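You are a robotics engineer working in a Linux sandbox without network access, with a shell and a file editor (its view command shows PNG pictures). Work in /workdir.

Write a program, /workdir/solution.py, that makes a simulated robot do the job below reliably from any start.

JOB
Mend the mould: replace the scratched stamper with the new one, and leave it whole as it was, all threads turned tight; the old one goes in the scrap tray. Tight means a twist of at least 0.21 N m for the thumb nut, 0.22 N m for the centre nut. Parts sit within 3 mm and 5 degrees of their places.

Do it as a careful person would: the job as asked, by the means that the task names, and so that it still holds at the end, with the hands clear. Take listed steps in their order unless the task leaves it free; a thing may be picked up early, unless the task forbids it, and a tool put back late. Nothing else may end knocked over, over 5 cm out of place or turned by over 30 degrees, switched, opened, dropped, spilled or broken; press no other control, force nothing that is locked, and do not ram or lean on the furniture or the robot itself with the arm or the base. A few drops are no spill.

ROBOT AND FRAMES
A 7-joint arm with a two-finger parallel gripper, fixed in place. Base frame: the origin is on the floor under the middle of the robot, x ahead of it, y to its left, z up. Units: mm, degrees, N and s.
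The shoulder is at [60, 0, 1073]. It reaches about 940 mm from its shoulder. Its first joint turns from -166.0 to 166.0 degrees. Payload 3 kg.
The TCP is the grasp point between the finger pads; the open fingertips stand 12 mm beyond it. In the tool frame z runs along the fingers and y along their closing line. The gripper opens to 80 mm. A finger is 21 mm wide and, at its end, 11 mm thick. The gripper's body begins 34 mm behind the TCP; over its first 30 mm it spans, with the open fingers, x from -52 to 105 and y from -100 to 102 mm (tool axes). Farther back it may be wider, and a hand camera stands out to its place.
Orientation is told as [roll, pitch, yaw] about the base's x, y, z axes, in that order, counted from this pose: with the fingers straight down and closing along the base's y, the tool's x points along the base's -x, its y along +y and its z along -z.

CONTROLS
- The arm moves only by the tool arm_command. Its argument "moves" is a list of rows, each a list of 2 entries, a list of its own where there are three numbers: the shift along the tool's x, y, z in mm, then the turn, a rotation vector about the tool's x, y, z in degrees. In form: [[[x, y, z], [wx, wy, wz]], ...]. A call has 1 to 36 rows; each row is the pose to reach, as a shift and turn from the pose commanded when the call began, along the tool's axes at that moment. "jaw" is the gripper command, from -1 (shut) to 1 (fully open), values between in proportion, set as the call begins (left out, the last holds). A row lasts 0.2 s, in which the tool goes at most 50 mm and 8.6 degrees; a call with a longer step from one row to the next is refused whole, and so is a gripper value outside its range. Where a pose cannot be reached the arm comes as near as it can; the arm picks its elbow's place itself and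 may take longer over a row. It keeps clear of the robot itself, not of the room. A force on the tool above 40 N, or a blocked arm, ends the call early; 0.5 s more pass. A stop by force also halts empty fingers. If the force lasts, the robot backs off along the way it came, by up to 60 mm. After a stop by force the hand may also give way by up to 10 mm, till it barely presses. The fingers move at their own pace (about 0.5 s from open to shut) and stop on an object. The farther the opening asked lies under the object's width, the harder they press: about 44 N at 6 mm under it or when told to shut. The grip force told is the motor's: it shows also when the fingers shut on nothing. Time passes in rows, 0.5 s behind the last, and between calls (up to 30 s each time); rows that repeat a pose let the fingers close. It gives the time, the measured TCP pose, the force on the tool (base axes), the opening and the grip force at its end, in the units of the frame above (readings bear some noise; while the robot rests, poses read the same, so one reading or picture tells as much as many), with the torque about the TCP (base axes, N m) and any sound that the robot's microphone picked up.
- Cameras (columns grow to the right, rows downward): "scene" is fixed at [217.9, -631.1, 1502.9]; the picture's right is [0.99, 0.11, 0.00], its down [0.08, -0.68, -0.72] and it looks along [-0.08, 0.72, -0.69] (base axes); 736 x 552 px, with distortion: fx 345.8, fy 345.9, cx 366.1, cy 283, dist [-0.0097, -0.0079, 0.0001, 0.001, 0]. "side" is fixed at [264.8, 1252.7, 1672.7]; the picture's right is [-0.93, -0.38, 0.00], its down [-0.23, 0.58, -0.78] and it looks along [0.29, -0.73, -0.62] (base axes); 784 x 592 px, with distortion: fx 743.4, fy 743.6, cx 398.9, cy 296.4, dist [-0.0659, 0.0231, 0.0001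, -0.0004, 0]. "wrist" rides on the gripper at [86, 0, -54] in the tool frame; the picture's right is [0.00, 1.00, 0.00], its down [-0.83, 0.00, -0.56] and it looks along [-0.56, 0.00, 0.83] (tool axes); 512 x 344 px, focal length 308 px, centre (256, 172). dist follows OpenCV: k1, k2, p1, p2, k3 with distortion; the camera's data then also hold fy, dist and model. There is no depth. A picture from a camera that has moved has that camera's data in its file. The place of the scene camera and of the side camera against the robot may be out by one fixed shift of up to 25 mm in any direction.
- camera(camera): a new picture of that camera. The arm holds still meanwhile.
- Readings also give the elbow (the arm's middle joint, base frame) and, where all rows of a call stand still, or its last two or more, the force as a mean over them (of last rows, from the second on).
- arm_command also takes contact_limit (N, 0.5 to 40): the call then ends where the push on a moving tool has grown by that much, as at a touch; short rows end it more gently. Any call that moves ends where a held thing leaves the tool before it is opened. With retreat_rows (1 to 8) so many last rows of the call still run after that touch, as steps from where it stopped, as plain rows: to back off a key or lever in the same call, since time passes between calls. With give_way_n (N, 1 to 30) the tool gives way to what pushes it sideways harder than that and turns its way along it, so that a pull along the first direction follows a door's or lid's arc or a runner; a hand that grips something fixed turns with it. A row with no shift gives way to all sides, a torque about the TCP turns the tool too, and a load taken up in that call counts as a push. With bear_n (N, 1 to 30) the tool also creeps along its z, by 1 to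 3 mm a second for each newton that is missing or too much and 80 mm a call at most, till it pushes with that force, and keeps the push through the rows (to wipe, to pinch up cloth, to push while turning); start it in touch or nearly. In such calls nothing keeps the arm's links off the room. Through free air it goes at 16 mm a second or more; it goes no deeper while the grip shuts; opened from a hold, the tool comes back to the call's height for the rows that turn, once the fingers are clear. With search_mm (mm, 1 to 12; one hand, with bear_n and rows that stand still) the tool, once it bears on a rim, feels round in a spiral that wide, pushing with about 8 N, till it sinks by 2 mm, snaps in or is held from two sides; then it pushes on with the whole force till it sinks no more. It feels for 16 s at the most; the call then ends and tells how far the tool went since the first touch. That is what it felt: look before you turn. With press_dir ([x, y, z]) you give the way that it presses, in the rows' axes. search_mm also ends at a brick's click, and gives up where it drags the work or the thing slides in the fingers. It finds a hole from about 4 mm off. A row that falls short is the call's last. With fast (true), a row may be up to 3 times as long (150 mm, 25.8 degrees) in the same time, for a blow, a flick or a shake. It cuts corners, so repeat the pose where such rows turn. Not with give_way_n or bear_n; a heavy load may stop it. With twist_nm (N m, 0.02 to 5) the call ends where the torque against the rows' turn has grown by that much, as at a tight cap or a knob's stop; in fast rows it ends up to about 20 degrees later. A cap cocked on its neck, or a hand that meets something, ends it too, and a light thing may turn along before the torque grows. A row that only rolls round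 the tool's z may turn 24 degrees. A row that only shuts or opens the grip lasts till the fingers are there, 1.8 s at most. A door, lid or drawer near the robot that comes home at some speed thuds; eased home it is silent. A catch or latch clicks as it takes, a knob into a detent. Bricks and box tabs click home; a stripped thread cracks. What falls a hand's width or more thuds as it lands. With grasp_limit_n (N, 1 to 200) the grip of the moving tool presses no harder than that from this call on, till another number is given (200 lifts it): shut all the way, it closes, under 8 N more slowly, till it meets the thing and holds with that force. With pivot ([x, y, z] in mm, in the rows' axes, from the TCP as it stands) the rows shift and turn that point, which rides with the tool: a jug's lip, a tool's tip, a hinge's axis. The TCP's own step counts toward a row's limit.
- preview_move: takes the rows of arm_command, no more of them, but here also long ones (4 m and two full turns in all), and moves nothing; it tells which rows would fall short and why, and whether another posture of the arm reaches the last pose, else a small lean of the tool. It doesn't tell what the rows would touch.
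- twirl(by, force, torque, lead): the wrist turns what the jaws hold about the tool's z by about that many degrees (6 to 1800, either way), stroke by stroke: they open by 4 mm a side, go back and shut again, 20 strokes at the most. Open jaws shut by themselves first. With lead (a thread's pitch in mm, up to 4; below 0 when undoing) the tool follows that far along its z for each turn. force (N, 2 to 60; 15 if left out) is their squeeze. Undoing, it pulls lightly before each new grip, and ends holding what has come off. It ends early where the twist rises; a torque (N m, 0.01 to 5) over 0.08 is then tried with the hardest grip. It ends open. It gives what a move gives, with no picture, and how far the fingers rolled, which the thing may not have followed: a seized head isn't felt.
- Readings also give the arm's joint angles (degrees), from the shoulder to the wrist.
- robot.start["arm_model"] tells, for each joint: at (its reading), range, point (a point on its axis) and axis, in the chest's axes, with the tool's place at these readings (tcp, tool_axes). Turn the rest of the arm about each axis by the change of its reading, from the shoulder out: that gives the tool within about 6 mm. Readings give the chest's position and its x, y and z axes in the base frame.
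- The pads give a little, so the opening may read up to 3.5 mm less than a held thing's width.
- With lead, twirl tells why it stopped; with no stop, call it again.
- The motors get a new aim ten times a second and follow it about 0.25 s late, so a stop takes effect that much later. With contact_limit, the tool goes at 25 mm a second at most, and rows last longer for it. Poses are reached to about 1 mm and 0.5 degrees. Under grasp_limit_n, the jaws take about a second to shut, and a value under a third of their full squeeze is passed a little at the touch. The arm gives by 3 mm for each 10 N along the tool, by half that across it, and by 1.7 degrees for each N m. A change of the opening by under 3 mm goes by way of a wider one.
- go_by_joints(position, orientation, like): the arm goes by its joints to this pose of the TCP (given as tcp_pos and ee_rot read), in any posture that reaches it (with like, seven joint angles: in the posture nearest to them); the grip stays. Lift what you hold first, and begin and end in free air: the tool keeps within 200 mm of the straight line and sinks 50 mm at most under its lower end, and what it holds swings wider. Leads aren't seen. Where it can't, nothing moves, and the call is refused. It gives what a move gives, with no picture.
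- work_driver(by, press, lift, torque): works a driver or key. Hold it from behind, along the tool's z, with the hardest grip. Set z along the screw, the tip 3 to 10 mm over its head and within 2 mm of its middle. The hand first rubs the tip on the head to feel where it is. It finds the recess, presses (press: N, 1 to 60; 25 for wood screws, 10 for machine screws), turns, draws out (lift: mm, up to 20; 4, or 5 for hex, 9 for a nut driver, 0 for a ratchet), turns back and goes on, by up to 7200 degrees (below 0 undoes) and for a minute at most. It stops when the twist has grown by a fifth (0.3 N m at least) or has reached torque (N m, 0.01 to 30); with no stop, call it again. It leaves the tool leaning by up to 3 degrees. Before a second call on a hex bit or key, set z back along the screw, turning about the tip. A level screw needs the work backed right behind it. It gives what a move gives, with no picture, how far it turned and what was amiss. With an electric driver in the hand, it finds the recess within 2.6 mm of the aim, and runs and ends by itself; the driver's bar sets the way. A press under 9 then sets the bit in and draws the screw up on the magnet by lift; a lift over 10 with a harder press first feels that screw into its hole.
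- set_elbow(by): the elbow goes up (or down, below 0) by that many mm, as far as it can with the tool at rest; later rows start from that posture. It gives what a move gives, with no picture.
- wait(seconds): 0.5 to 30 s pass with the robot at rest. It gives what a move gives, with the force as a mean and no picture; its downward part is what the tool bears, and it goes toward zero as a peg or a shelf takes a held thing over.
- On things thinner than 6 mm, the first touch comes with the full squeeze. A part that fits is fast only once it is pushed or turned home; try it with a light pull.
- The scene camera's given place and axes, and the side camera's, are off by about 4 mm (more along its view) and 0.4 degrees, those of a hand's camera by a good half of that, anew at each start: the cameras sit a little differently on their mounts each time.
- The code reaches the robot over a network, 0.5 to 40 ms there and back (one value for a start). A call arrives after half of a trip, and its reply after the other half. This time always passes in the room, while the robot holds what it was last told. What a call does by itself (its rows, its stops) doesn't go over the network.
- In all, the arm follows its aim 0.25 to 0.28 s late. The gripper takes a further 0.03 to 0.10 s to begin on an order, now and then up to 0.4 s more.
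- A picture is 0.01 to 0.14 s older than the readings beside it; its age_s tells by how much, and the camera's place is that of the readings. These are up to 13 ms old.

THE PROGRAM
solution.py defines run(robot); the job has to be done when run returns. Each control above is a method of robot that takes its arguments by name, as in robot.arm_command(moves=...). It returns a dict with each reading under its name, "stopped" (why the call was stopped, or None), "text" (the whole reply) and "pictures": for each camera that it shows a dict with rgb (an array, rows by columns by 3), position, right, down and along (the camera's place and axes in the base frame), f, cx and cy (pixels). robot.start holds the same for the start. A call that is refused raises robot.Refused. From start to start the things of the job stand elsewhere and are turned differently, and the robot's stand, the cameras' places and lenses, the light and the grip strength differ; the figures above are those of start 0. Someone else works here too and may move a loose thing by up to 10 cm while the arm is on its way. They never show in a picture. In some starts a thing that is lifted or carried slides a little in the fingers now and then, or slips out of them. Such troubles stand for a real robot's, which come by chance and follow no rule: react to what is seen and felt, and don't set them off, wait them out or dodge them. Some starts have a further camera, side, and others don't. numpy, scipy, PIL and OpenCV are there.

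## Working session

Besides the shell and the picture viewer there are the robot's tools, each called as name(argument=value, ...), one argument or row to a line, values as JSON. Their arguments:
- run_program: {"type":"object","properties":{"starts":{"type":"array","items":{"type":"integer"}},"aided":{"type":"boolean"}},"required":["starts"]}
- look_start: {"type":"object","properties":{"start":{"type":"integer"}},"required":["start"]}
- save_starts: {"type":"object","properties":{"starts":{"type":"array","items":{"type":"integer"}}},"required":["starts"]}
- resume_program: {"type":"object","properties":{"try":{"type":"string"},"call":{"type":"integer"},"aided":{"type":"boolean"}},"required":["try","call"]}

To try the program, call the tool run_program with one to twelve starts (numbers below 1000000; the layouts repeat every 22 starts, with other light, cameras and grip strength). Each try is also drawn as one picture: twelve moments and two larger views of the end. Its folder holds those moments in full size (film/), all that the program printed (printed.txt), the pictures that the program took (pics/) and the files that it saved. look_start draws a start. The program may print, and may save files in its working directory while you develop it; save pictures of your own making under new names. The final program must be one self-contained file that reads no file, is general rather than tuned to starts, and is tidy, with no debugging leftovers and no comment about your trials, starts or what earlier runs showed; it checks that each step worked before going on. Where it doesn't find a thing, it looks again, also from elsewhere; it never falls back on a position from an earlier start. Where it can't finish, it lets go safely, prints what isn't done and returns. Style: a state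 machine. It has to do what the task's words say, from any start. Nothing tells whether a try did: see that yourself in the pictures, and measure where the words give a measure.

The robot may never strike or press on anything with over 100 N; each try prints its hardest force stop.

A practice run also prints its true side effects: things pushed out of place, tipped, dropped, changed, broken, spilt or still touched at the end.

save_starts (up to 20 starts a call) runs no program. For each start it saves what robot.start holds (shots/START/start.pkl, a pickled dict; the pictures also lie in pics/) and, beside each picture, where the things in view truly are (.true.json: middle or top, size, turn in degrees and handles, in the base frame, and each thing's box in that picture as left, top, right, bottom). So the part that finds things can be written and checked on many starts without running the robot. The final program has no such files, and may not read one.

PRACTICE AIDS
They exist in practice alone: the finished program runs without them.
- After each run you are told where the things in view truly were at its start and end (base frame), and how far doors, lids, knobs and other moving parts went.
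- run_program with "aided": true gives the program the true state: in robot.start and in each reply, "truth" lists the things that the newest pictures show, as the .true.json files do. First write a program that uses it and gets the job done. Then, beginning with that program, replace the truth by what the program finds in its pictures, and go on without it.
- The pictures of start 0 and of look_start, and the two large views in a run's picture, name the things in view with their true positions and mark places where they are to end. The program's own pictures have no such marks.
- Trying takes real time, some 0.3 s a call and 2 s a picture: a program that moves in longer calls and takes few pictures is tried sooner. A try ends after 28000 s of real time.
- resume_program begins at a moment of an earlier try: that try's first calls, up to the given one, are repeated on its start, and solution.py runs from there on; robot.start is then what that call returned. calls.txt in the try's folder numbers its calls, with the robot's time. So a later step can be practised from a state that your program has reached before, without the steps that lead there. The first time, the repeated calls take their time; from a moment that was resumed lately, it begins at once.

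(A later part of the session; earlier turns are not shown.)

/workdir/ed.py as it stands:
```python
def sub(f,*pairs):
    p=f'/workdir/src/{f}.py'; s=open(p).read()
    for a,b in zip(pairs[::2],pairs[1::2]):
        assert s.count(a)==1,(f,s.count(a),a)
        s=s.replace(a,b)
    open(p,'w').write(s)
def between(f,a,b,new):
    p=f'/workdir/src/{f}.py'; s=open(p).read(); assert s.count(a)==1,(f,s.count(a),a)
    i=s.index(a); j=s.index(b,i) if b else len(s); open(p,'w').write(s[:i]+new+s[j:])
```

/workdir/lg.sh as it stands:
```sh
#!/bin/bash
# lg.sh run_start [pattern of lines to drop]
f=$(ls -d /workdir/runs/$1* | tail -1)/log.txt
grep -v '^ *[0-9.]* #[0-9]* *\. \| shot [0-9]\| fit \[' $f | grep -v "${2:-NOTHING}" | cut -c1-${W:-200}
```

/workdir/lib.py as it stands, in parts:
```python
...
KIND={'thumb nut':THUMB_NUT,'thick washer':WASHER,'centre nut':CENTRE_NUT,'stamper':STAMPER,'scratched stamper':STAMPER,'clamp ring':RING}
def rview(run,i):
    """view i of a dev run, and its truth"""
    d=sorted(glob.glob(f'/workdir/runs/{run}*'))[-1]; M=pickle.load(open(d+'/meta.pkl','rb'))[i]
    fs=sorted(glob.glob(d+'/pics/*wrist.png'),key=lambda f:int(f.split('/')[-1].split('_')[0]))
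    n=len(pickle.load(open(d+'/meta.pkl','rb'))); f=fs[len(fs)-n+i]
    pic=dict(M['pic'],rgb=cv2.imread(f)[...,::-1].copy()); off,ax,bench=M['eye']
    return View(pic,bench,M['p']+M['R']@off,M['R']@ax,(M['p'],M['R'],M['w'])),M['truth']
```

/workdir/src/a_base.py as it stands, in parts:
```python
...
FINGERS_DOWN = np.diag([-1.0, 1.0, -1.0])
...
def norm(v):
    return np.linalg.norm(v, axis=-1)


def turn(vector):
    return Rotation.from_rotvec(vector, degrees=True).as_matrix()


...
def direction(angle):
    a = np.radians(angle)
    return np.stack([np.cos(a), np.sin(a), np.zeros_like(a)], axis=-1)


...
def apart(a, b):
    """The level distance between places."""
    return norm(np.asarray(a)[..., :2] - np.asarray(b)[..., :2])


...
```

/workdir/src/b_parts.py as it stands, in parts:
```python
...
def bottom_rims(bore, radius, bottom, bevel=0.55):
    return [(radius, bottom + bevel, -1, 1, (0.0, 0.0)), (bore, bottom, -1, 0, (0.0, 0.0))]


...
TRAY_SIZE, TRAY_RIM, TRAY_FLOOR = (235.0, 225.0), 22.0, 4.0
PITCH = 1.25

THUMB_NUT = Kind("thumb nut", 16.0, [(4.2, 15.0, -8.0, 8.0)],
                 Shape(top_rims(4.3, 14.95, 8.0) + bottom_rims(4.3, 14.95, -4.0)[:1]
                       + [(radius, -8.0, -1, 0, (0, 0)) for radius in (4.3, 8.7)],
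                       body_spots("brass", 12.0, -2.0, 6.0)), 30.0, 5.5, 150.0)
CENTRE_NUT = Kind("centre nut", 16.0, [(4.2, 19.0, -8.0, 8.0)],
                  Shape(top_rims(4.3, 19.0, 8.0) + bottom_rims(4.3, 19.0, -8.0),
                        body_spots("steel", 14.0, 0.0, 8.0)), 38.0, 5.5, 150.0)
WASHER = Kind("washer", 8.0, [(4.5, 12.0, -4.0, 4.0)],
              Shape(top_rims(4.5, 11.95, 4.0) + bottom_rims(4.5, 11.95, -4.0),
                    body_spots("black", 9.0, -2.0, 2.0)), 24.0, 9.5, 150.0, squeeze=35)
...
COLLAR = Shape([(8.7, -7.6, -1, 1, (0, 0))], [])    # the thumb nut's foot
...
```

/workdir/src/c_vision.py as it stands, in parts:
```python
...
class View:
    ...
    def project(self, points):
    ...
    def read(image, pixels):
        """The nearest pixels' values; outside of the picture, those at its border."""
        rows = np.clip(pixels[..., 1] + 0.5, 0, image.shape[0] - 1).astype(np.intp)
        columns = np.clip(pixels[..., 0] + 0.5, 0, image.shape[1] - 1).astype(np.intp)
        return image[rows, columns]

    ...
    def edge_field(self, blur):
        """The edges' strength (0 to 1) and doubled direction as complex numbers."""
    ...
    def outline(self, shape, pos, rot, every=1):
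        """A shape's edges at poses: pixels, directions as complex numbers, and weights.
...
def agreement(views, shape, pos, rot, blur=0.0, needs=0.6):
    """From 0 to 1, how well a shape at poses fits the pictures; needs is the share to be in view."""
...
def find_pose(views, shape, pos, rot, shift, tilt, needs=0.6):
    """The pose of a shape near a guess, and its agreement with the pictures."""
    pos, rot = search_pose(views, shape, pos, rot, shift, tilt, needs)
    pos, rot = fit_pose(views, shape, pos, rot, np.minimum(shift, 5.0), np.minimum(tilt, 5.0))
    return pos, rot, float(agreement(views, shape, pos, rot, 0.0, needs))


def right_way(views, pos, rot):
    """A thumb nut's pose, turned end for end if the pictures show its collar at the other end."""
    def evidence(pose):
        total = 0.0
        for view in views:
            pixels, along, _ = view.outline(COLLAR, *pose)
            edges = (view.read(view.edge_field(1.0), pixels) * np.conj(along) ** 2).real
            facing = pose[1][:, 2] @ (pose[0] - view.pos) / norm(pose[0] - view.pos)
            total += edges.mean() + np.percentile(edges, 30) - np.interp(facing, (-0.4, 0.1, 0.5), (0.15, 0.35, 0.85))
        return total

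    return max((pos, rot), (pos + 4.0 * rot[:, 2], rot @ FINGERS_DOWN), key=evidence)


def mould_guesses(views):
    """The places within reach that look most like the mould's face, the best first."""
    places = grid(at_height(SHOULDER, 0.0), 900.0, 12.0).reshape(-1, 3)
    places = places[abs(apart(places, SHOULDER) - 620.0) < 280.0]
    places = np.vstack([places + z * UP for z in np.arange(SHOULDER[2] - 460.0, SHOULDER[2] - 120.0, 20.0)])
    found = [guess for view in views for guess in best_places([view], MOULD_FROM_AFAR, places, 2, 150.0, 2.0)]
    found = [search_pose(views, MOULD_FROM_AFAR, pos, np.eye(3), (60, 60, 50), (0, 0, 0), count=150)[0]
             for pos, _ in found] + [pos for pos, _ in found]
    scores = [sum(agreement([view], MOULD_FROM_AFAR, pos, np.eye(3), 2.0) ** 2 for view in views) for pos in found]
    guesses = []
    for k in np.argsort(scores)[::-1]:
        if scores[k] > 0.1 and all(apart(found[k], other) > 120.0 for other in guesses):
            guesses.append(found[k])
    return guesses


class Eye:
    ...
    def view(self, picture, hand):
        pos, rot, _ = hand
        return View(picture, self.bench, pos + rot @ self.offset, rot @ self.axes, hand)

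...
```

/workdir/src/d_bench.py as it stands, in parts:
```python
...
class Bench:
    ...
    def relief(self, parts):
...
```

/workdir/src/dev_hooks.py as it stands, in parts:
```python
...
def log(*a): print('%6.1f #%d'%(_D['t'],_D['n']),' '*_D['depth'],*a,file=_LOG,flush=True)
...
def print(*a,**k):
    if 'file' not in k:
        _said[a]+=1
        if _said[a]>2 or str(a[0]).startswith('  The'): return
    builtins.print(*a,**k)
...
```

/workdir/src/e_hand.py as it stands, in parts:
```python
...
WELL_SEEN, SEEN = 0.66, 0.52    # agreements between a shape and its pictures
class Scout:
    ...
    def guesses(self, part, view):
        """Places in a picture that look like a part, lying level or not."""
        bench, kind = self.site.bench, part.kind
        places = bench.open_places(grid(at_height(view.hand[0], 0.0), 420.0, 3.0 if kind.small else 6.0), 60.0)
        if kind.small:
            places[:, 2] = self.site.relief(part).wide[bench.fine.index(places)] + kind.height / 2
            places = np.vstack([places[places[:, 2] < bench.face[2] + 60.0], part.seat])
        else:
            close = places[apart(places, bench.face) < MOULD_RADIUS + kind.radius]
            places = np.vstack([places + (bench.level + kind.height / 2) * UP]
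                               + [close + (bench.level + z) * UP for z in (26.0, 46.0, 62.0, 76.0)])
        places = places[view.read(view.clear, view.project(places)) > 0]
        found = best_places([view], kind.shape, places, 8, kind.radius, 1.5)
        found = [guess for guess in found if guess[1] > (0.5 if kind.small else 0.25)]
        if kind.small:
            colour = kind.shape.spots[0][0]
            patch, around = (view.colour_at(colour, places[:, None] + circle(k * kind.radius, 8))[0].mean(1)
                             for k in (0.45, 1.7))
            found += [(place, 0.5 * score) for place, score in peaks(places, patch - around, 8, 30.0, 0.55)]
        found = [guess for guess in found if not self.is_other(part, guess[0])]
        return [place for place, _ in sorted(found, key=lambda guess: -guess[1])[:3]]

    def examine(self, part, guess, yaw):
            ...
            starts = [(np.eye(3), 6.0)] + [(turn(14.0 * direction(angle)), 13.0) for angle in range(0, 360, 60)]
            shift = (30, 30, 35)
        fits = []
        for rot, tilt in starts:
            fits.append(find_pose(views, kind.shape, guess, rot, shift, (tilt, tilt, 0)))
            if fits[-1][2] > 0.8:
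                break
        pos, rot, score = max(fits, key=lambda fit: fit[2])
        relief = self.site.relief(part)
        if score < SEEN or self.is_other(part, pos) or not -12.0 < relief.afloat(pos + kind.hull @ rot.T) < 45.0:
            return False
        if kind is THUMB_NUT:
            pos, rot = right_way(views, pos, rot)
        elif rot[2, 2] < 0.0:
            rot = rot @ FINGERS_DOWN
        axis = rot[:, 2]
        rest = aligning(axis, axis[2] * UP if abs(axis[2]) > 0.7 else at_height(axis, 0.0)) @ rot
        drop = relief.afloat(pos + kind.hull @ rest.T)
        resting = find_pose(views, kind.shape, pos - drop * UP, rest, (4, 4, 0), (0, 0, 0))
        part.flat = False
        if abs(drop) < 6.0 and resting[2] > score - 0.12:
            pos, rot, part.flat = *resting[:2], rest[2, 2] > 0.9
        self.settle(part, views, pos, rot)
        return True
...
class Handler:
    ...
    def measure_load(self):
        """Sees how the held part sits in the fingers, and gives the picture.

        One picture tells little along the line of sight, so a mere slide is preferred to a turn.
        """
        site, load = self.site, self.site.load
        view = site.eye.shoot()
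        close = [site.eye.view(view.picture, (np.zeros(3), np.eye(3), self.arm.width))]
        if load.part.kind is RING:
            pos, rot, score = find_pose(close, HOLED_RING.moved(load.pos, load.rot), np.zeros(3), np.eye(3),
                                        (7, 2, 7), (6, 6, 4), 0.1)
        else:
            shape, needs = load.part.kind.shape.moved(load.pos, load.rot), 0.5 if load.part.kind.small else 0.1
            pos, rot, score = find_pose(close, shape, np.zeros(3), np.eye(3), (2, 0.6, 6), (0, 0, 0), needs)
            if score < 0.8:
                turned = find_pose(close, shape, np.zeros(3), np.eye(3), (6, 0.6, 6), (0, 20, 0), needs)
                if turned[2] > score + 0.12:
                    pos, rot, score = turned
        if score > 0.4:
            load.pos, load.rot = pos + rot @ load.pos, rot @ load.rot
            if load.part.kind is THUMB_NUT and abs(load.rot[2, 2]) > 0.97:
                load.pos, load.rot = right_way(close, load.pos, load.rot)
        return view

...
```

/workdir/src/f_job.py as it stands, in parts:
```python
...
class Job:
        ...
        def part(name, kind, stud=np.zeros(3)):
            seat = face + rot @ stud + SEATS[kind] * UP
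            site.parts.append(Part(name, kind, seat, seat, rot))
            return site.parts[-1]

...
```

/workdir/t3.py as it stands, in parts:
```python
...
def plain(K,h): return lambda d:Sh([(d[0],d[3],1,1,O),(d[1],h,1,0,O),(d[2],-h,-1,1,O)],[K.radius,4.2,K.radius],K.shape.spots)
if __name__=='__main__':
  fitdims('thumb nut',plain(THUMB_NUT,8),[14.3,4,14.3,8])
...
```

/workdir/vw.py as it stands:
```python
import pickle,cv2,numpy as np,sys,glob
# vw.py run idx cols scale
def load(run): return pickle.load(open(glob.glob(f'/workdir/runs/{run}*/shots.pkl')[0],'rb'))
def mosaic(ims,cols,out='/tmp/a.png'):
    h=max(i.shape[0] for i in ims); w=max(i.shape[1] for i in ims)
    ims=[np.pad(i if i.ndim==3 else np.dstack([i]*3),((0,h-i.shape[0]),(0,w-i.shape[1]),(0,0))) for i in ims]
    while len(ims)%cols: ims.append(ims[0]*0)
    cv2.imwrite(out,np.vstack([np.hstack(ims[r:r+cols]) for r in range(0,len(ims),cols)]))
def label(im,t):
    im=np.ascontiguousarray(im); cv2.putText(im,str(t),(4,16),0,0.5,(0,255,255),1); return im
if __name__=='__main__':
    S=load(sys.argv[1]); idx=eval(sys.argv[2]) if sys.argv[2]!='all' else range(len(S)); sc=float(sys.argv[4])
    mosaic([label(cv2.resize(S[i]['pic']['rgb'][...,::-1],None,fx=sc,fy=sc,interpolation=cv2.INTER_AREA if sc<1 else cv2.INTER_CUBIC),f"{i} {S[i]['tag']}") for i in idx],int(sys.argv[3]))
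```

```bash
cd /workdir && awk '/#8[0-9] |#9[0-8] /' runs/021_start4/log.txt | cut -c1-210 | head -60; echo; W=150 ./lg.sh 021_start12 'guesses\|draw_up\|> choose_spot\|> measure\|> lift\|> is_bare\|> examine\|< locate\|> locate' | tail -n +18 | head -90
```

```text
 149.0 #80   . 3 [0. 0. 0. 0. 0. 0.] {'jaw': -1.0, 'grasp_limit_n': 200} -> [465.9, 310.0, 819.4] [-0.1, 0.1, -57.7] F [-1.76, -1.8, 0.9] m T [0.05, -0.03, -0.02] w 29.1 43.4 
 152.1 #81   . 13 [  -0.   -0.   -1.    0.    0. -280.]  -> [465.8, 310.4, 819.8] [0.0, -0.1, -137.4] F [-1.3, -1.8, -0.9]  T [-0.01, 0.0, 0.02] w 29.1 42.8 
 152.1 #81   > comes_off
 154.0 #82    . 7 [ 0. -0. -7.  0.  0.  0.] {'contact_limit': 4.0} -> [466.6, 310.5, 825.7] [0.0, -0.1, -137.5] F [0.5, 0.4, 0.5]  T [-0.03, 0.0, 0.0] w 29.1 42.9 
 154.0 #82   < comes_off True 
 154.0 #82   > lift thumb nut 3
 154.0 #82    > draw_up
 155.2 #83     . 3 [  0.   -0.  -10.2   0.    0.    0. ] {'contact_limit': 8.0} -> [466.6, 310.4, 836.6] [0.0, -0.1, -137.5] F [0.3, -0.6, -0.2]  T [0.03, 0.01, 0.02] w 29.1 43.1 
 155.2 #83    < draw_up True 
 155.2 #83    > measure_load
 155.2 #84     shot 16
 155.2 #84     fit [ 0.6 -0.1 -0.9] tilt 0.0 score 0.97
 155.2 #84    < measure_load _ thumb nut 3 in hand [ 0.5 -0.1  4.7] tilt 0.0 yaw 0.0 ERR [0.4 0.1 1.3] true tilt 0 yaw -11.0
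 155.2 #84  > park_load
 155.2 #84   > choose_spot thumb nut 3
 155.2 #84   < choose_spot [558.1 195.6 740. ] 
 159.9 #85   . 19 [ -8.7 145.8  49.3  -0.    0.  135. ]  -> [557.3, 197.6, 787.2] [-0.1, 0.0, 87.4] F [0.4, -0.1, 0.1]  T [-0.02, 0.0, -0.01] w 29.1 43.3 
 159.9 #85   > measure_load
 159.9 #86    shot 17
 159.9 #86    fit [ 0.   0.  -0.1] tilt 0.0 score 0.96
 159.9 #86   < measure_load _ thumb nut 3 in hand [ 0.5 -0.1  4.6] tilt 0.0 yaw -135.0 ERR [ 0.  -0.3 -0.1] true tilt 0 yaw -146.0
 159.9 #86   > is_bare _ [558.1 195.6 740. ] 23.0
 159.9 #86   < is_bare True 
 159.9 #86   > lower [557.9 196.2 752.6] yaw87/0
 161.9 #87    . 6 [ 0. -0. 29. -0.  0. -0.] {'contact_limit': 5.0} -> [558.2, 195.7, 758.7] [0.0, 0.1, 87.5] F [-0.1, 0.6, -0.6]  T [-0.01, -0.01, -0.01] w 28.8 41.8 
 164.0 #88    . 10 [-0.  0. 11.  0.  0.  0.] {'contact_limit': 2.5} -> [558.4, 196.5, 753.3] [-0.1, 0.0, 87.5] F [-0.7, -0.5, -0.7]  T [0.01, -0.02, -0.01] w 28.8 41.3 stopped in row 8: CONTACT
 164.0 #88   < lower True 
 164.0 #88   > let_go
 165.3 #89    . 3 [0. 0. 0. 0. 0. 0.] {'jaw': 0.050000000000000044} -> [558.5, 196.5, 753.3] [-0.1, 0.0, 87.5] F [0.22, -0.03, 0.04] m T [-0.02, -0.01, -0.02] w 41.7 0.0 
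 166.9 #90    . 5 [  0.  -0. -25.   0.   0.   0.] {'contact_limit': 10.0} -> [557.2, 197.0, 778.6] [-0.1, 0.0, 87.4] F [-0.5, -0.1, 0.8]  T [-0.02, 0.0, 0.01] w 41.7 0.0 
 166.9 #90  > park washer 3
 166.9 #90   > choose_spot washer 3
 166.9 #90   < choose_spot [554.1  39.6 740. ] 
 166.9 #90   > choose_grasp washer 3 [554.1  39.6 744. ] ..
 166.9 #90   < choose_grasp ([466.1 309.6 804.5] yaw45/0 36.0) 
 166.9 #90   > take washer 3 [466.1 309.6 804.5] yaw45/0 36.0
 168.2 #91    . 3 [0. 0. 0. 0. 0. 0.] {'jaw': -0.09999999999999998} -> [557.3, 197.0, 778.6] [-0.1, 0.0, 87.5] F [0.18, -0.17, 0.22] m T [-0.02, -0.02, -0.03] w 35.5 0.1 
 168.9 #92    . 1 [ 0.  -0.  -1.5  0.   0.   0. ]  -> [559.0, 196.3, 780.6] [-0.1, 0.0, 87.4] F [-0.9, 0.2, 0.6]  T [0.01, 0.0, 0.02] w 35.5 0.1 
 169.7 #93    . 1 [ 0.  -0.  -7.8  0.   0.  -0. ]  -> [558.5, 197.2, 787.5] [-0.1, 0.0, 87.4] F [0.1, -0.5, 0.0]  T [0.01, 0.0, -0.02] w 35.5 0.1 
 171.8 #94    . 8 [-109.    97.   -36.7   -0.    -0.    42.4]  -> [465.6, 309.1, 825.4] [-0.1, 0.0, 45.0] F [0.5, 0.3, -0.3]  T [-0.03, 0.01, -0.02] w 35.5 0.1 
 173.5 #95    . 6 [-0.   0.  20.2 -0.  -0.  -0. ] {'contact_limit': 5.0} -> [467.4, 310.0, 804.8] [-0.1, -0.2, 45.1] F [0.7, 0.1, 0.3]  T [-0.02, 0.0, 0.01] w 35.5 0.1 
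 175.0 #96    . 3 [0. 0. 0. 0. 0. 0.] {'jaw': -1.0, 'grasp_limit_n': 35} -> [467.4, 310.0, 804.9] [-0.1, -0.2, 45.1] F [0.04, 0.04, -0.04] m T [0.01, 0.0, 0.05] w 22.2 33.2 
 175.0 #96    > lift washer 3
 175.0 #96     > draw_up
 177.4 #97      . 9 [ -0.  -0. -32.   0.   0.   0.] {'contact_limit': 8.0} -> [465.5, 310.0, 836.8] [-0.1, -0.2, 45.1] F [0.0, 0.2, -0.1]  T [0.0, -0.01, 0.02] w 22.2 32.8 
 177.4 #97     < draw_up True 
 177.4 #97     > measure_load
 177.4 #98      shot 18
 177.4 #98      fit [-0.2 -0.2 -0.1] tilt 0.0 score 0.97
 177.4 #98     < measure_load _ washer 3 in hand [-0.1 -0.2  9.4] tilt 0.0 yaw 0.0 ERR [ 0.3 -0.4  0.2] true tilt 0 yaw -90.0
 177.4 #98   > park_load None
 177.4 #98    > choose_spot washer 3
 177.4 #98    < choose_spot [554.1  39.6 740. ] 

 148.6 #77   > comes_off
 150.5 #78   < comes_off True 
 151.7 #80    < measure_load _ thumb nut 3 in hand [ 0.6 -0.1  5.3] tilt 0.0 yaw 0.0 ERR [-0.3 -0.1  0.3] true tilt 0 yaw -11.0
 151.7 #80  > park_load
 151.7 #80   < choose_spot [654.1 145.6 740.3] 
 156.4 #82   < measure_load _ thumb nut 3 in hand [ 0.6 -0.1  1.4] tilt 0.0 yaw 60.0 ERR [ 0.  -0.4  4.3] true tilt 0 yaw -130.0
 156.4 #82   < is_bare True 
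 156.4 #82   > lower [653.9 145.6 763.2] yaw32/30
 162.5 #84   < lower True 
 162.5 #84   > let_go
 173.8 #93   < examine True [660.  149.9 748.3] tilt 0.0 yaw 0.0 flat True ERR [-0.  -0.1  0.3] true tilt 0 yaw 169.0
 173.8 #93  > park thumb nut 3
 173.8 #93   < choose_spot [658.1 145.6 740.3] 
 173.8 #93   > choose_grasp thumb nut 3 [658.1 145.6 748.3] ..
 173.8 #93   < choose_grasp ([660.  149.9 753.8] yaw75/0 42.0) 
 173.8 #93   > take thumb nut 3 [660.  149.9 753.8] yaw75/0 42.0
 181.6 #96    !! take Trouble the fingers hold 0 mm in place of 30 mm
 181.6 #96  > free_hand
 194.7 #106   < examine True [655.6 202.  748.3] tilt 0.0 yaw 0.2 flat True ERR [0.6 0.  0.3] true tilt 0 yaw 170.0
 194.7 #106  > park thumb nut 3
 194.7 #106   < choose_spot [658.1 145.6 740.3] 
 194.7 #106   > choose_grasp thumb nut 3 [658.1 145.6 748.3] ..
 194.7 #106   > rough_grasp thumb nut 3
 194.7 #106   < rough_grasp ([657.1 196.3 755.4] yaw-255/8 42.0) 
 194.7 #106   > take thumb nut 3 [657.1 196.3 755.4] yaw-255/8 42.0
 207.2 #112     < measure_load _ thumb nut 3 in hand [-1.6  0.   6.2] tilt 0.0 yaw 0.2 ERR [ 0.5 -2.3  2.1] true tilt 0 yaw 170.0
 207.2 #112   > park_load None
 207.2 #112    < choose_spot [658.1 145.6 740.3] 
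 209.7 #114    < measure_load _ thumb nut 3 in hand [-3.5 -0.   7.4] tilt 0.0 yaw -44.8 ERR [-0.8 -0.6  1.4] true tilt 0 yaw 126.0
 209.7 #114    < is_bare True 
 209.7 #114    > lower [655.8 141.7 755.1] yaw60/8
 213.9 #116    < lower True 
 213.9 #116    > let_go
 216.8 #118  > park washer 3
 216.8 #118   < choose_spot [506.1 169.6 740.3] 
 216.8 #118   > choose_grasp washer 3 [506.1 169.6 744.3] ..
 216.8 #118   < choose_grasp ([566.1 259.5 804.8] yaw45/0 36.0) 
 216.8 #118   > take washer 3 [566.1 259.5 804.8] yaw45/0 36.0
 226.4 #125     < measure_load _ washer 3 in hand [-2.  -0.1 10.5] tilt 0.0 yaw 0.0 ERR [1.5 0.9 1.4] true tilt 0 yaw -90.0
 226.4 #125   > park_load None
 226.4 #125    < choose_spot [506.1 169.6 740.3] 
 229.6 #128    < measure_load _ washer 3 in hand [-2.2 -0.1 10.7] tilt 0.0 yaw 0.0 ERR [ 2.2  0.8 -0.1] true tilt 0 yaw -90.0
 229.6 #128    < is_bare True 
 229.6 #128    > lower [504.5 168.1 754.9] yaw45/0
 233.8 #130    < lower True 
 233.8 #130    > let_go
 236.6 #132  DROP 0 thumb nut 3
 239.5 #135  > choose_grasp thumb nut 3 [656.9 145.6 748.3] .. (-30.0 -20.0 0.0)
 239.5 #135  < choose_grasp ([656.9 145.6 757.4] yaw-270/30 42.0) 
 239.5 #135  > take thumb nut 3 [656.9 145.6 757.4] yaw-270/30 42.0
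 250.2 #141    < measure_load _ thumb nut 3 in hand [-4.7 -0.1  8.7] tilt 0.0 yaw -44.7 ERR [ 0.1  0.4 -0.8] true tilt 1 yaw 126.0
 250.2 #141  < choose_spot [658.1 145.6 740.3] 
 267.4 #151   < examine True [638.1 139.1 748.3] tilt 180.0 yaw 179.9 flat False ERR [-0.9 -0.9  0.3] true tilt 180 yaw 158.0
 267.4 #151  > park thumb nut 3
 267.4 #151   < choose_spot [658.1 145.6 740.3] 
 267.4 #151   > rough_grasp thumb nut 3
 267.4 #151   < rough_grasp ([642.8 141.8 757.4] yaw30/26 42.0) 
 267.4 #151   > take thumb nut 3 [642.8 141.8 757.4] yaw30/26 42.0
 278.4 #157     < measure_load _ thumb nut 3 in hand [ 7.6 -0.3  5.4] tilt 0.0 yaw 179.9 ERR [-1.   0.3  0.7] true tilt 180 yaw 158.0
 278.4 #157   > park_load None
 278.4 #157    < choose_spot [658.1 145.6 740.3] 
 280.9 #159    < measure_load _ thumb nut 3 in hand [ 8.1 -0.2  5.1] tilt 6.0 yaw -165.2 ERR [-0.4  0.3 -0.2] true tilt 174 yaw 173.0
 280.9 #159    < is_bare True 
 280.9 #159    > lower [660.8 148.7 765.4] yaw45/32
 285.9 #161    < lower True 
 285.9 #161    > let_go
 297.4 #170   < examine True [657.2 145.2 748.3] tilt 0.0 yaw 0.0 flat True 
 297.4 #170  > park thumb nut 3
 297.4 #170   < choose_spot [662.1 145.6 740.3] 
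 297.4 #170   > choose_grasp thumb nut 3 [662.1 145.6 748.3] ..
 297.4 #170   < choose_grasp ([657.2 145.2 753.8] yaw60/0 42.0) 
 297.4 #170   > take thumb nut 3 [657.2 145.2 753.8] yaw60/0 42.0
 307.1 #175     < measure_load _ thumb nut 3 in hand [-1.1 -0.2  4.6] tilt 0.0 yaw -180.0 ERR [-0.1  1.9  1.6] true tilt 180 yaw 171.0
 307.1 #175   > park_load None
 307.1 #175    < choose_spot [662.1 145.6 740.3] 
 311.2 #178    < measure_load _ thumb nut 3 in hand [-1.5 -0.2  5.4] tilt 32.0 yaw 146.1 ERR [ 1.8  1.  -0.4] true tilt 148 yaw 138.0
 311.2 #178    < is_bare True 
 311.2 #178    > lower [658.3 143.7 765.8] yaw30/32
 316.2 #180    < lower True 
 316.2 #180    > let_go
 327.5 #189   < examine True [663.4 139.7 748.3] tilt 0.0 yaw -0.1 flat True ERR [ 0.4 -1.3  0.3] true tilt 180 yaw 140.0
 327.5 #189  > park thumb nut 3
 327.5 #189   < choose_spot [662.1 145.6 740.3] 
 327.5 #189   > choose_grasp thumb nut 3 [662.1 145.6 748.3] ..
 327.5 #189   < choose_grasp ([663.4 139.7 753.8] yaw60/0 42.0) 
 327.5 #189   > take thumb nut 3 [663.4 139.7 753.8] yaw60/0 42.0
 337.1 #194     < measure_load _ thumb nut 3 in hand [ 0.  -0.2  6.5] tilt 0.0 yaw 179.9 ERR [1.4 0.7 1. ] true tilt 180 yaw 140.0
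 337.1 #194   > park_load None
 337.1 #194    < choose_spot [662.1 145.6 740.3] 
 342.0 #198    < measure_load _ thumb nut 3 in hand [-0.3 -0.3  7.2] tilt 32.0 yaw 146.1 ERR [0.7 0.9 0.6] true tilt 148 yaw 111.0
```

```bash
cd /workdir && cat > t11.py <<'E'
from lib import *
import pickle,os
from multiprocessing import Pool
def collar(view,pos,rot):
    px,al,w=view.outline(COLLAR,pos,rot)
    eye=(view.pos-pos)@rot; P=COLLAR.points
    if eye[2]>-4:
        cross=P+(eye-P)*((-4-P[:,2])/(eye[2]-P[:,2]))[:,None]
        w=w*(norm(cross[:,:2])>16.0)
    w=(w>0)*view.read(view.clear,px)
    e=(view.read(view.edge_field(1.0),px)*np.conj(al)**2).real
    return w,e
def one(run):
    out=[]
    d=sorted(glob.glob(f'/workdir/runs/{run}*'))[-1]; M=pickle.load(open(d+'/meta.pkl','rb'))
    for i,m in enumerate(M):
        cam=m['p']+m['R']@m['eye'][0]
        T=[t for t in m['truth'] if t['name']=='thumb nut' and norm(np.array(t['centre'])-cam)<215 and norm(np.array(t['centre'])-m['p'])>30]
        if not T or i<8: continue
        v,_=rview(run,i)
        for t in T:
            c=np.array(t['centre'])
            px=v.project(c)
            if not (100<px[0]<412 and 40<px[1]<230): continue
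            if t['tilt']<3: R=np.eye(3)
            elif t['tilt']>177: R=FINGERS_DOWN
            else: continue
            res=[]
            p,r,s=find_pose([v],THUMB_NUT.shape,c,R,(3,3,0.5),(0,0,0))
            for pose in ((p,r),(p+4*r[:,2],r@FINGERS_DOWN)):
                w,e=collar(v,*pose); res.append((w.mean(),(w*e).sum()/max(w.sum(),1),np.percentile(e[w>0],30) if w.sum() else 0))
            out.append((run,i,t['tilt'],s,res))
    return out
if __name__=='__main__':
    runs=[os.path.basename(d) for d in sorted(glob.glob('runs/02[01]*'))]
    R=sum(Pool(8).map(one,runs),[])
    pickle.dump(R,open('/tmp/col.pkl','wb'))
    up=np.array([r[4][1] for r in R if r[2]<3 and r[3]>.6]); dn=np.array([r[4][0] for r in R if r[2]>177 and r[3]>.5])
    print(len(up),len(dn))
    print('upright, false collar',np.percentile(up,[0,5,50,95,99,100],axis=0).T)
    print('inverted, true collar',np.percentile(dn,[0,5,50,95,100],axis=0).T)
    print([(r[0],r[1],round(r[4][1][1],2)) for r in R if r[2]<3 and r[3]>.6 and r[4][1][1]>.3][:20])
E
time python3 t11.py; nproc
```

```text
89 53
upright, false collar [[ 1.    1.    1.    1.    1.    1.  ]
 [-0.   -0.    0.01  0.1   0.44  0.47]
 [-0.02 -0.01 -0.    0.01  0.03  0.06]]
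inverted, true collar [[1.   1.   1.   1.   1.  ]
 [0.58 0.6  0.67 0.73 0.75]
 [0.35 0.44 0.56 0.66 0.67]]
[('020_start0', 19, np.float64(0.47)), ('020_start13', 18, np.float64(0.44)), ('020_start4', 36, np.float64(0.41))]
2
real	0m24.185s
user	0m38.820s
sys	0m0.905s
```

```bash
cd /workdir && python3 - <<'E'
from ed import *
between('c_vision','def right_way(views, pos, rot):','def mould_guesses','''def collar_evidence(view, pos, rot):
    """Over 0 if a picture shows a thumb nut's collar where a pose has it in sight, else under 0."""
    pixels, along, weight = view.outline(COLLAR, pos, rot)
    rim, eye = COLLAR.points, (view.pos - pos) @ rot
    if eye[2] > HEAD_BOTTOM:
        passing = rim + (eye - rim) * (HEAD_BOTTOM - rim[:, 2:]) / (eye[2] - rim[:, 2:])
        weight = weight * (norm(passing[:, :2]) > THUMB_NUT.radius + 1.0)
    in_sight = weight * view.read(view.clear, pixels) > 0
    edges = (view.read(view.edge_field(1.0), pixels) * np.conj(along) ** 2).real[in_sight]
    return in_sight.mean() * (np.percentile(edges, 35) - 0.18) if in_sight.any() else 0.0


def tumbled_pose(views, kind, guess):
    """The pose of a part that lies near a place in whatever posture, and its agreement."""
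    if kind.small:
        starts = [(np.eye(3), 25.0)] + [(turn(tip * direction(angle)), 30.0) for tip, step in
                                        ((180.0, 360), (90.0, 45), (45.0, 60), (135.0, 90))
                                        for angle in range(0, 360, step)]
        shift = (14, 14, 22)
    else:
        starts = [(np.eye(3), 6.0)] + [(turn(14.0 * direction(angle)), 13.0) for angle in range(0, 360, 60)]
        shift = (30, 30, 35)
    fits = []
    for rot, tilt in starts:
        fits.append(find_pose(views, kind.shape, guess, rot, shift, (tilt, tilt, 0)))
        if fits[-1][2] > 0.8:
            break
    pos, rot, score = max(fits, key=lambda fit: fit[2])
    if kind is not THUMB_NUT:
        return pos, rot @ FINGERS_DOWN if rot[2, 2] < 0.0 else rot, score
    ends = [(pos, rot, score), find_pose(views, kind.shape, pos + (8.0 + HEAD_BOTTOM) * rot[:, 2],
                                         rot @ FINGERS_DOWN, (3, 3, 3), (8, 8, 0))]
    return max(ends, key=lambda fit: 0.3 * fit[2] + sum(collar_evidence(view, *fit[:2]) for view in views))


''')
sub('b_parts','PITCH = 1.25\n','PITCH = 1.25\nHEAD_BOTTOM = -4.0      # where a thumb nut\'s head ends and its collar begins\n',
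'bottom_rims(4.3, 14.95, -4.0)[:1]','bottom_rims(4.3, 14.95, HEAD_BOTTOM)[:1]')
between('e_hand','''        if kind.small:
            starts = [(np.eye(3), 25.0)]''','''        relief = self.site.relief(part)
        if score < SEEN''','''        pos, rot, score = tumbled_pose(views, kind, guess)
''')
sub('e_hand','''        if kind is THUMB_NUT:
            pos, rot = right_way(views, pos, rot)
        elif rot[2, 2] < 0.0:
            rot = rot @ FINGERS_DOWN
''','',
'''            if load.part.kind is THUMB_NUT and abs(load.rot[2, 2]) > 0.97:
                load.pos, load.rot = right_way(close, load.pos, load.rot)
''','')
E
cat > t12.py <<'E'
from lib import *
import pickle,os,re
from multiprocessing import Pool
def one(run):
    out=[]
    L=open(f'/workdir/runs/{run}/log.txt').read().split('\n')
    for k,l in enumerate(L):
        m=re.search(r'> examine (thumb nut|washer|centre nut)[ 0-9]* \[(.*?)\]',l)
        if not m: continue
        sh=[]
        for l2 in L[k+1:k+14]:
            mm=re.search(r' shot (\d+)',l2)
            if mm: sh.append(int(mm.group(1)))
        if len(sh)<2: continue
        V=[rview(run,i) for i in sh[:2]]; g=np.array(m.group(2).split(),float); kind={'thumb nut':THUMB_NUT,'washer':WASHER,'centre nut':CENTRE_NUT}[m.group(1)]
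        T=[t for v in V for t in v[1] if KIND.get(t['name']) is kind and apart(t['centre'],g)<25]
        t0=time.process_time(); p,r,s=tumbled_pose([v[0] for v in V],kind,g)
        ev=[round(float(collar_evidence(v[0],p,r)),2) for v in V]
        out.append(f"{run} {sh[:2]} {kind.name} score {s:.2f} tilt {np.degrees(np.arccos(np.clip(r[2,2],-1,1))):.0f} {ev} "+(f"true {T[0]['tilt']} err {p-T[0]['centre']}" if T else f'no truth {p}')+f' cpu {time.process_time()-t0:.1f}')
    return out
if __name__=='__main__':
    runs=[os.path.basename(d) for d in sorted(glob.glob('runs/'+sys.argv[1]))]
    print('\n'.join(sum(Pool(2).map(one,runs),[])))
E
time python3 t12.py '02[01]*' | awk '{k=$1$10$11; if (n[$1]++<14) print}' | cut -c1-130
```

```text
020_start0 [95, 96] thumb nut score 0.92 tilt 1 [0.0, 0.0] true 0 err [-0.44  1.3   0.88] cpu 0.6
020_start21 [20, 21] thumb nut score 0.92 tilt 1 [0.0, 0.0] true 0 err [-0.48 -0.39  1.25] cpu 0.6
020_start4 [22, 23] thumb nut score 0.83 tilt 177 [0.43, 0.53] true 180 err [ 0.39 -0.68 -0.81] cpu 0.6
020_start4 [27, 28] thumb nut score 0.88 tilt 179 [0.41, 0.47] true 180 err [ 0.03 -0.79 -1.28] cpu 0.5
020_start4 [95, 96] thumb nut score 0.89 tilt 4 [0.0, 0.0] true 0 err [0.31 0.52 0.75] cpu 0.6
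020_start4 [138, 139] thumb nut score 0.85 tilt 178 [0.3, 0.46] true 180 err [ 0.49 -0.56 -1.1 ] cpu 0.6
020_start4 [160, 161] thumb nut score 0.85 tilt 178 [0.39, 0.43] true 180 err [ 1.16 -0.09  0.24] cpu 0.6
021_start12 [17, 18] thumb nut score 0.93 tilt 1 [0.0, 0.0] true 0 err [ 0.59  0.17 -1.85] cpu 0.6
021_start12 [21, 22] thumb nut score 0.92 tilt 4 [0.0, 0.0] true 0 err [ 1.71  0.02 -2.62] cpu 0.6
021_start12 [30, 31] thumb nut score 0.86 tilt 178 [0.48, 0.48] true 180 err [ 0.07 -0.48 -2.67] cpu 0.6
021_start12 [35, 36] thumb nut score 0.83 tilt 173 [0.34, 0.39] no truth [657.53 145.73 746.67] cpu 0.6
021_start12 [40, 41] thumb nut score 0.79 tilt 167 [0.28, 0.48] true 180 err [ 0.73 -0.75 -0.77] cpu 0.6
021_start12 [45, 46] thumb nut score 0.80 tilt 171 [0.31, 0.36] true 180 err [-0.94  0.34 -2.31] cpu 0.5
021_start12 [55, 56] thumb nut score 0.80 tilt 178 [0.31, 0.41] true 180 err [-1.55  0.59  1.12] cpu 0.5
021_start12 [64, 65] thumb nut score 0.84 tilt 178 [0.38, 0.48] true 180 err [-0.84  0.36 -0.88] cpu 0.5
021_start21 [22, 23] thumb nut score 0.82 tilt 178 [0.21, 0.41] true 180 err [-0.23  0.19  0.21] cpu 0.5
021_start4 [26, 27] thumb nut score 0.92 tilt 1 [0.0, 0.0] true 0 err [ 0.16 -0.5  -1.11] cpu 0.5
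021_start4 [34, 35] thumb nut score 0.86 tilt 178 [0.52, 0.41] true 180 err [ 0.58  0.33 -0.49] cpu 0.5
021_start4 [41, 42] thumb nut score 0.85 tilt 178 [0.34, 0.49] true 180 err [ 0.75  0.71 -1.83] cpu 0.5
021_start4 [46, 47] thumb nut score 0.75 tilt 89 [0.21, 0.27] true 90 err [-0.03 -0.86 -0.41] cpu 4.7
021_start4 [51, 52] thumb nut score 0.82 tilt 178 [0.37, 0.38] true 180 err [ 0.53 -0.01 -3.33] cpu 0.5
021_start4 [56, 57] thumb nut score 0.82 tilt 178 [0.36, 0.5] true 180 err [-0.2  -0.03 -1.11] cpu 0.5
021_start4 [61, 62] thumb nut score 0.84 tilt 178 [0.44, 0.44] true 180 err [ 0.69 -0.13 -2.87] cpu 0.5
021_start4 [66, 67] thumb nut score 0.86 tilt 178 [0.35, 0.37] true 180 err [-0.63  0.63 -1.32] cpu 0.5
021_start4 [71, 72] thumb nut score 0.84 tilt 178 [0.45, 0.43] no truth [726.1  -95.97 747.87] cpu 0.5
021_start4 [76, 77] thumb nut score 0.89 tilt 10 [0.0, 0.0] true 0 err [ 1.99 -0.41 -0.61] cpu 0.6
021_start4 [83, 84] thumb nut score 0.84 tilt 178 [0.3, 0.37] true 180 err [0.06 0.24 1.05] cpu 0.6
021_start9 [23, 24] thumb nut score 0.84 tilt 178 [0.48, 0.36] true 180 err [0.89 0.44 1.12] cpu 0.5
021_start9 [32, 33] thumb nut score 0.73 tilt 90 [0.28, 0.2] true 90 err [-0.54  0.41  2.64] cpu 4.7
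021_start9 [42, 43] thumb nut score 0.92 tilt 1 [0.0, 0.0] true 0 err [ 0.54 -0.4  -2.06] cpu 0.7
real	0m20.843s
user	0m26.633s
sys	0m0.216s
```

```bash
cd /workdir && awk '/ #(19[5-9]|20[0-9]) /' runs/021_start9/log.txt | grep ' \. ' | cut -c1-330; grep -c 'out of reach' runs/02[01]*/log.txt; grep -h 'out of reach,' runs/020*/log.txt | cut -c1-330 | head
```

```text
 348.9 #196  . 1 [ 0.3  0.  -0.6  0.  -0.  -0. ]  -> [391.1, 122.8, 787.1] [0.0, 30.0, 30.1] F [-0.2, 1.0, -1.7]  T [0.0, -0.02, -0.04] w 28.3 41.8 
 349.7 #197  . 1 [ 1.   0.  -1.7 -0.   0.   0. ]  -> [392.1, 123.8, 790.2] [0.0, 30.0, 30.1] F [0.0, 0.0, -0.4]  T [-0.02, 0.01, 0.02] w 28.3 42.7 
 354.2 #198  . 20 [ 27.8  -0.2 -47.6 -15.4 -85.5 -53.6]  -> [391.9, 123.0, 846.8] [0.1, -61.8, 80.0] F [0.1, 0.5, -0.6]  T [-0.03, 0.04, 0.01] w 28.3 41.8 
 355.5 #199  . 3 [0. 0. 0. 0. 0. 0.] {'jaw': 0.5} -> [391.8, 123.1, 846.9] [0.1, -61.8, 80.0] F [0.17, 0.09, -0.27] m T [0.02, 0.0, 0.01] w 60.3 0.0 
 358.6 #200   . 19 [-116.4   10.6  -57.2   27.3   65.3   56. ]  -> [385.5, 126.9, 920.3] [0.2, -19.3, 45.8] F [0.8, 0.2, 0.6]  T [-0.01, -0.03, 0.01] w 60.3 0.1 out of reach, approached as far as the arm can: row 11 (row 11: joint 7 at its end (1 is at the shoulder); short by 3.0 mm and 2.0 degrees)
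 360.0 #201   . 3 [0. 0. 0. 0. 0. 0.] {'jaw': 0.8074999999999999} -> [385.6, 127.0, 920.3] [0.1, -19.3, 45.8] F [0.08, -0.27, -0.11] m T [-0.01, -0.02, 0.02] w 71.9 0.1 
 361.5 #202   . 7 [-11.6   0.1 -33.   -0.    0.    0. ] {'contact_limit': 12.0} -> [386.9, 126.2, 940.8] [0.5, -19.7, 45.9] F [-0.6, 0.4, 0.4]  T [0.02, -0.03, -0.04] w 71.9 0.1 out of reach, approached as far as the arm can: row 5 (row 5: joint 3, 7 at its end (1 is at the shoulder); short by 7.0 mm and 1.0 degrees)
 362.6 #203   . 9 [-10.1   5.4 -33.3   2.6  29.1  24.6]  -> [385.3, 124.2, 940.3] [1.0, -19.9, 45.6] F [0.0, 0.1, 0.4]  T [0.0, -0.02, 0.05] w 71.9 0.0 out of reach, approached as far as the arm can: row 2 (row 2: joint 3, 7 at its end (1 is at the shoulder); short by 8.0 mm and 7.0 degrees)
 363.9 #204   . 3 [0. 0. 0. 0. 0. 0.] {'jaw': 1.0} -> [385.3, 124.2, 940.3] [1.0, -19.9, 45.6] F [0.04, -0.12, -0.06] m T [0.01, 0.02, 0.0] w 80.0 0.1 
 365.0 #205   . 7 [-11.9   0.6 -32.9  -0.    0.   -0. ] {'contact_limit': 12.0} -> [387.4, 123.4, 949.3] [1.1, -20.3, 45.7] F [0.0, 0.1, -0.7]  T [0.02, 0.0, -0.03] w 80.0 0.0 out of reach, approached as far as the arm can: row 3 (row 3: joint 3, 7 at its end (1 is at the shoulder); short by 6.0 mm and 1.0 degrees)
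 366.0 #206   . 9 [ -9.1   7.9 -24.5   3.2  29.6  24.5]  -> [387.9, 122.2, 946.2] [1.5, -19.8, 45.0] F [0.3, -0.5, -0.4]  T [0.0, -0.04, -0.02] w 80.0 0.1 out of reach, approached as far as the arm can: row 2 (row 2: joint 3, 7 at its end (1 is at the shoulder); short by 7.0 mm and 7.0 degrees)
 367.2 #207   . 3 [0. 0. 0. 0. 0. 0.] {'jaw': 1.0} -> [387.9, 122.1, 946.4] [1.5, -19.8, 45.1] F [-0.23, -0.06, 0.06] m T [0.05, -0.01, -0.01] w 80.0 0.2 
 368.3 #208   . 7 [-11.9   0.9 -32.9  -0.    0.    0. ] {'contact_limit': 12.0} -> [388.1, 121.3, 956.4] [2.1, -20.3, 45.3] F [0.1, 0.2, -0.2]  T [-0.01, 0.0, 0.02] w 80.0 0.1 out of reach, approached as far as the arm can: row 3 (row 3: joint 3, 7 at its end (1 is at the shoulder); short by 7.0 mm and 1.0 degrees)
 369.3 #209   . 9 [ -7.5  10.  -17.3   4.2  29.4  24.4]  -> [388.4, 119.8, 955.8] [2.6, -20.2, 44.8] F [-0.3, 0.3, 0.1]  T [0.0, 0.02, 0.02] w 80.0 0.1 out of reach, approached as far as the arm can: row 2 (row 2: joint 3, 7 at its end (1 is at the shoulder); short by 5.0 mm and 7.0 degrees)
runs/020_start0/log.txt:0
runs/020_start13/log.txt:0
runs/020_start21/log.txt:0
runs/020_start4/log.txt:0
runs/020_start6/log.txt:0
runs/020_start9/log.txt:0
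runs/021_start12/log.txt:0
runs/021_start21/log.txt:0
runs/021_start4/log.txt:2
runs/021_start9/log.txt:288
```

```bash
cd /workdir && grep -B4 -A3 'out of reach,' runs/021_start4/log.txt | cut -c1-300; python3 - <<'E'
import pickle,numpy as np
st=pickle.load(open('/workdir/shots/4/start.pkl','rb'))
print([k for k in st])
for j in st['arm_model']['joints'] if 'joints' in st['arm_model'] else st['arm_model'].items(): print(j)
E
```

```text
 259.1 #150    < measure_load _ thumb nut 3 in hand [-4.3 -0.2  7.5] tilt 0.0 yaw 0.0 ERR [-0.  -0.1 -0.1] true tilt 0 yaw 118.0
 259.1 #150  > choose_spot thumb nut 3
 259.1 #150  < choose_spot [562.1 191.6 740. ] 
 260.2 #151  . 1 [ 0.5 -0.  -0.8 -0.   0.   0. ]  -> [563.0, 196.3, 788.7] [-0.1, 29.9, 120.0] F [-0.6, -0.4, -1.1]  T [0.02, -0.02, 0.03] w 29.0 43.0 
 265.8 #152  . 26 [ 31.6   1.9 -47.3  29.7 -66.1 103.6]  -> [562.6, 191.0, 847.4] [0.4, -58.5, 24.1] F [0.0, 0.2, -0.9]  T [0.0, -0.01, -0.03] w 29.0 43.4 out of reach, approached as far as the arm can: row 25 (row 25: joint 2, 5 at its end (1 is at the shoulder); short by 2.0 mm and 4.0 degrees)
 266.6 #153  . 1 [ 2.   0.8  1.   3.2 -3.5  1.6]  -> [563.9, 191.4, 847.0] [0.3, -58.5, 23.7] F [0.1, -0.1, -0.3]  T [0.02, 0.04, 0.02] w 29.0 42.5 out of reach, approached as far as the arm can: row 1 (row 1: joint 2, 5 at its end (1 is at the shoulder); short by 3.0 mm and 5.0 degrees)
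 267.9 #154  . 3 [0. 0. 0. 0. 0. 0.] {'jaw': 0.5} -> [563.8, 191.4, 847.0] [0.3, -58.5, 23.7] F [-0.22, 0.11, -0.16] m T [-0.01, -0.01, 0.03] w 59.7 0.0 heard: thud
 267.9 #154  > locate thumb nut 3
 270.7 #155   . 11 [-108.     1.8  -70.7    1.5   68.5    3. ]  -> [561.5, 190.9, 977.7] [-0.1, 10.3, 21.0] F [0.9, -0.1, -0.9]  T [-0.01, 0.04, -0.01] w 59.7 0.1 
['stopped', 'text', 'time', 'tcp_pos', 'ee_rot', 'force', 'ft_torque', 'gripper_width', 'finger_force', 'joint angles', 'elbow', 'chest position', 'chest axes', 'pictures']Traceback (most recent call last):
  File "<stdin>", line 4, in <module>
KeyError: 'arm_model'
```

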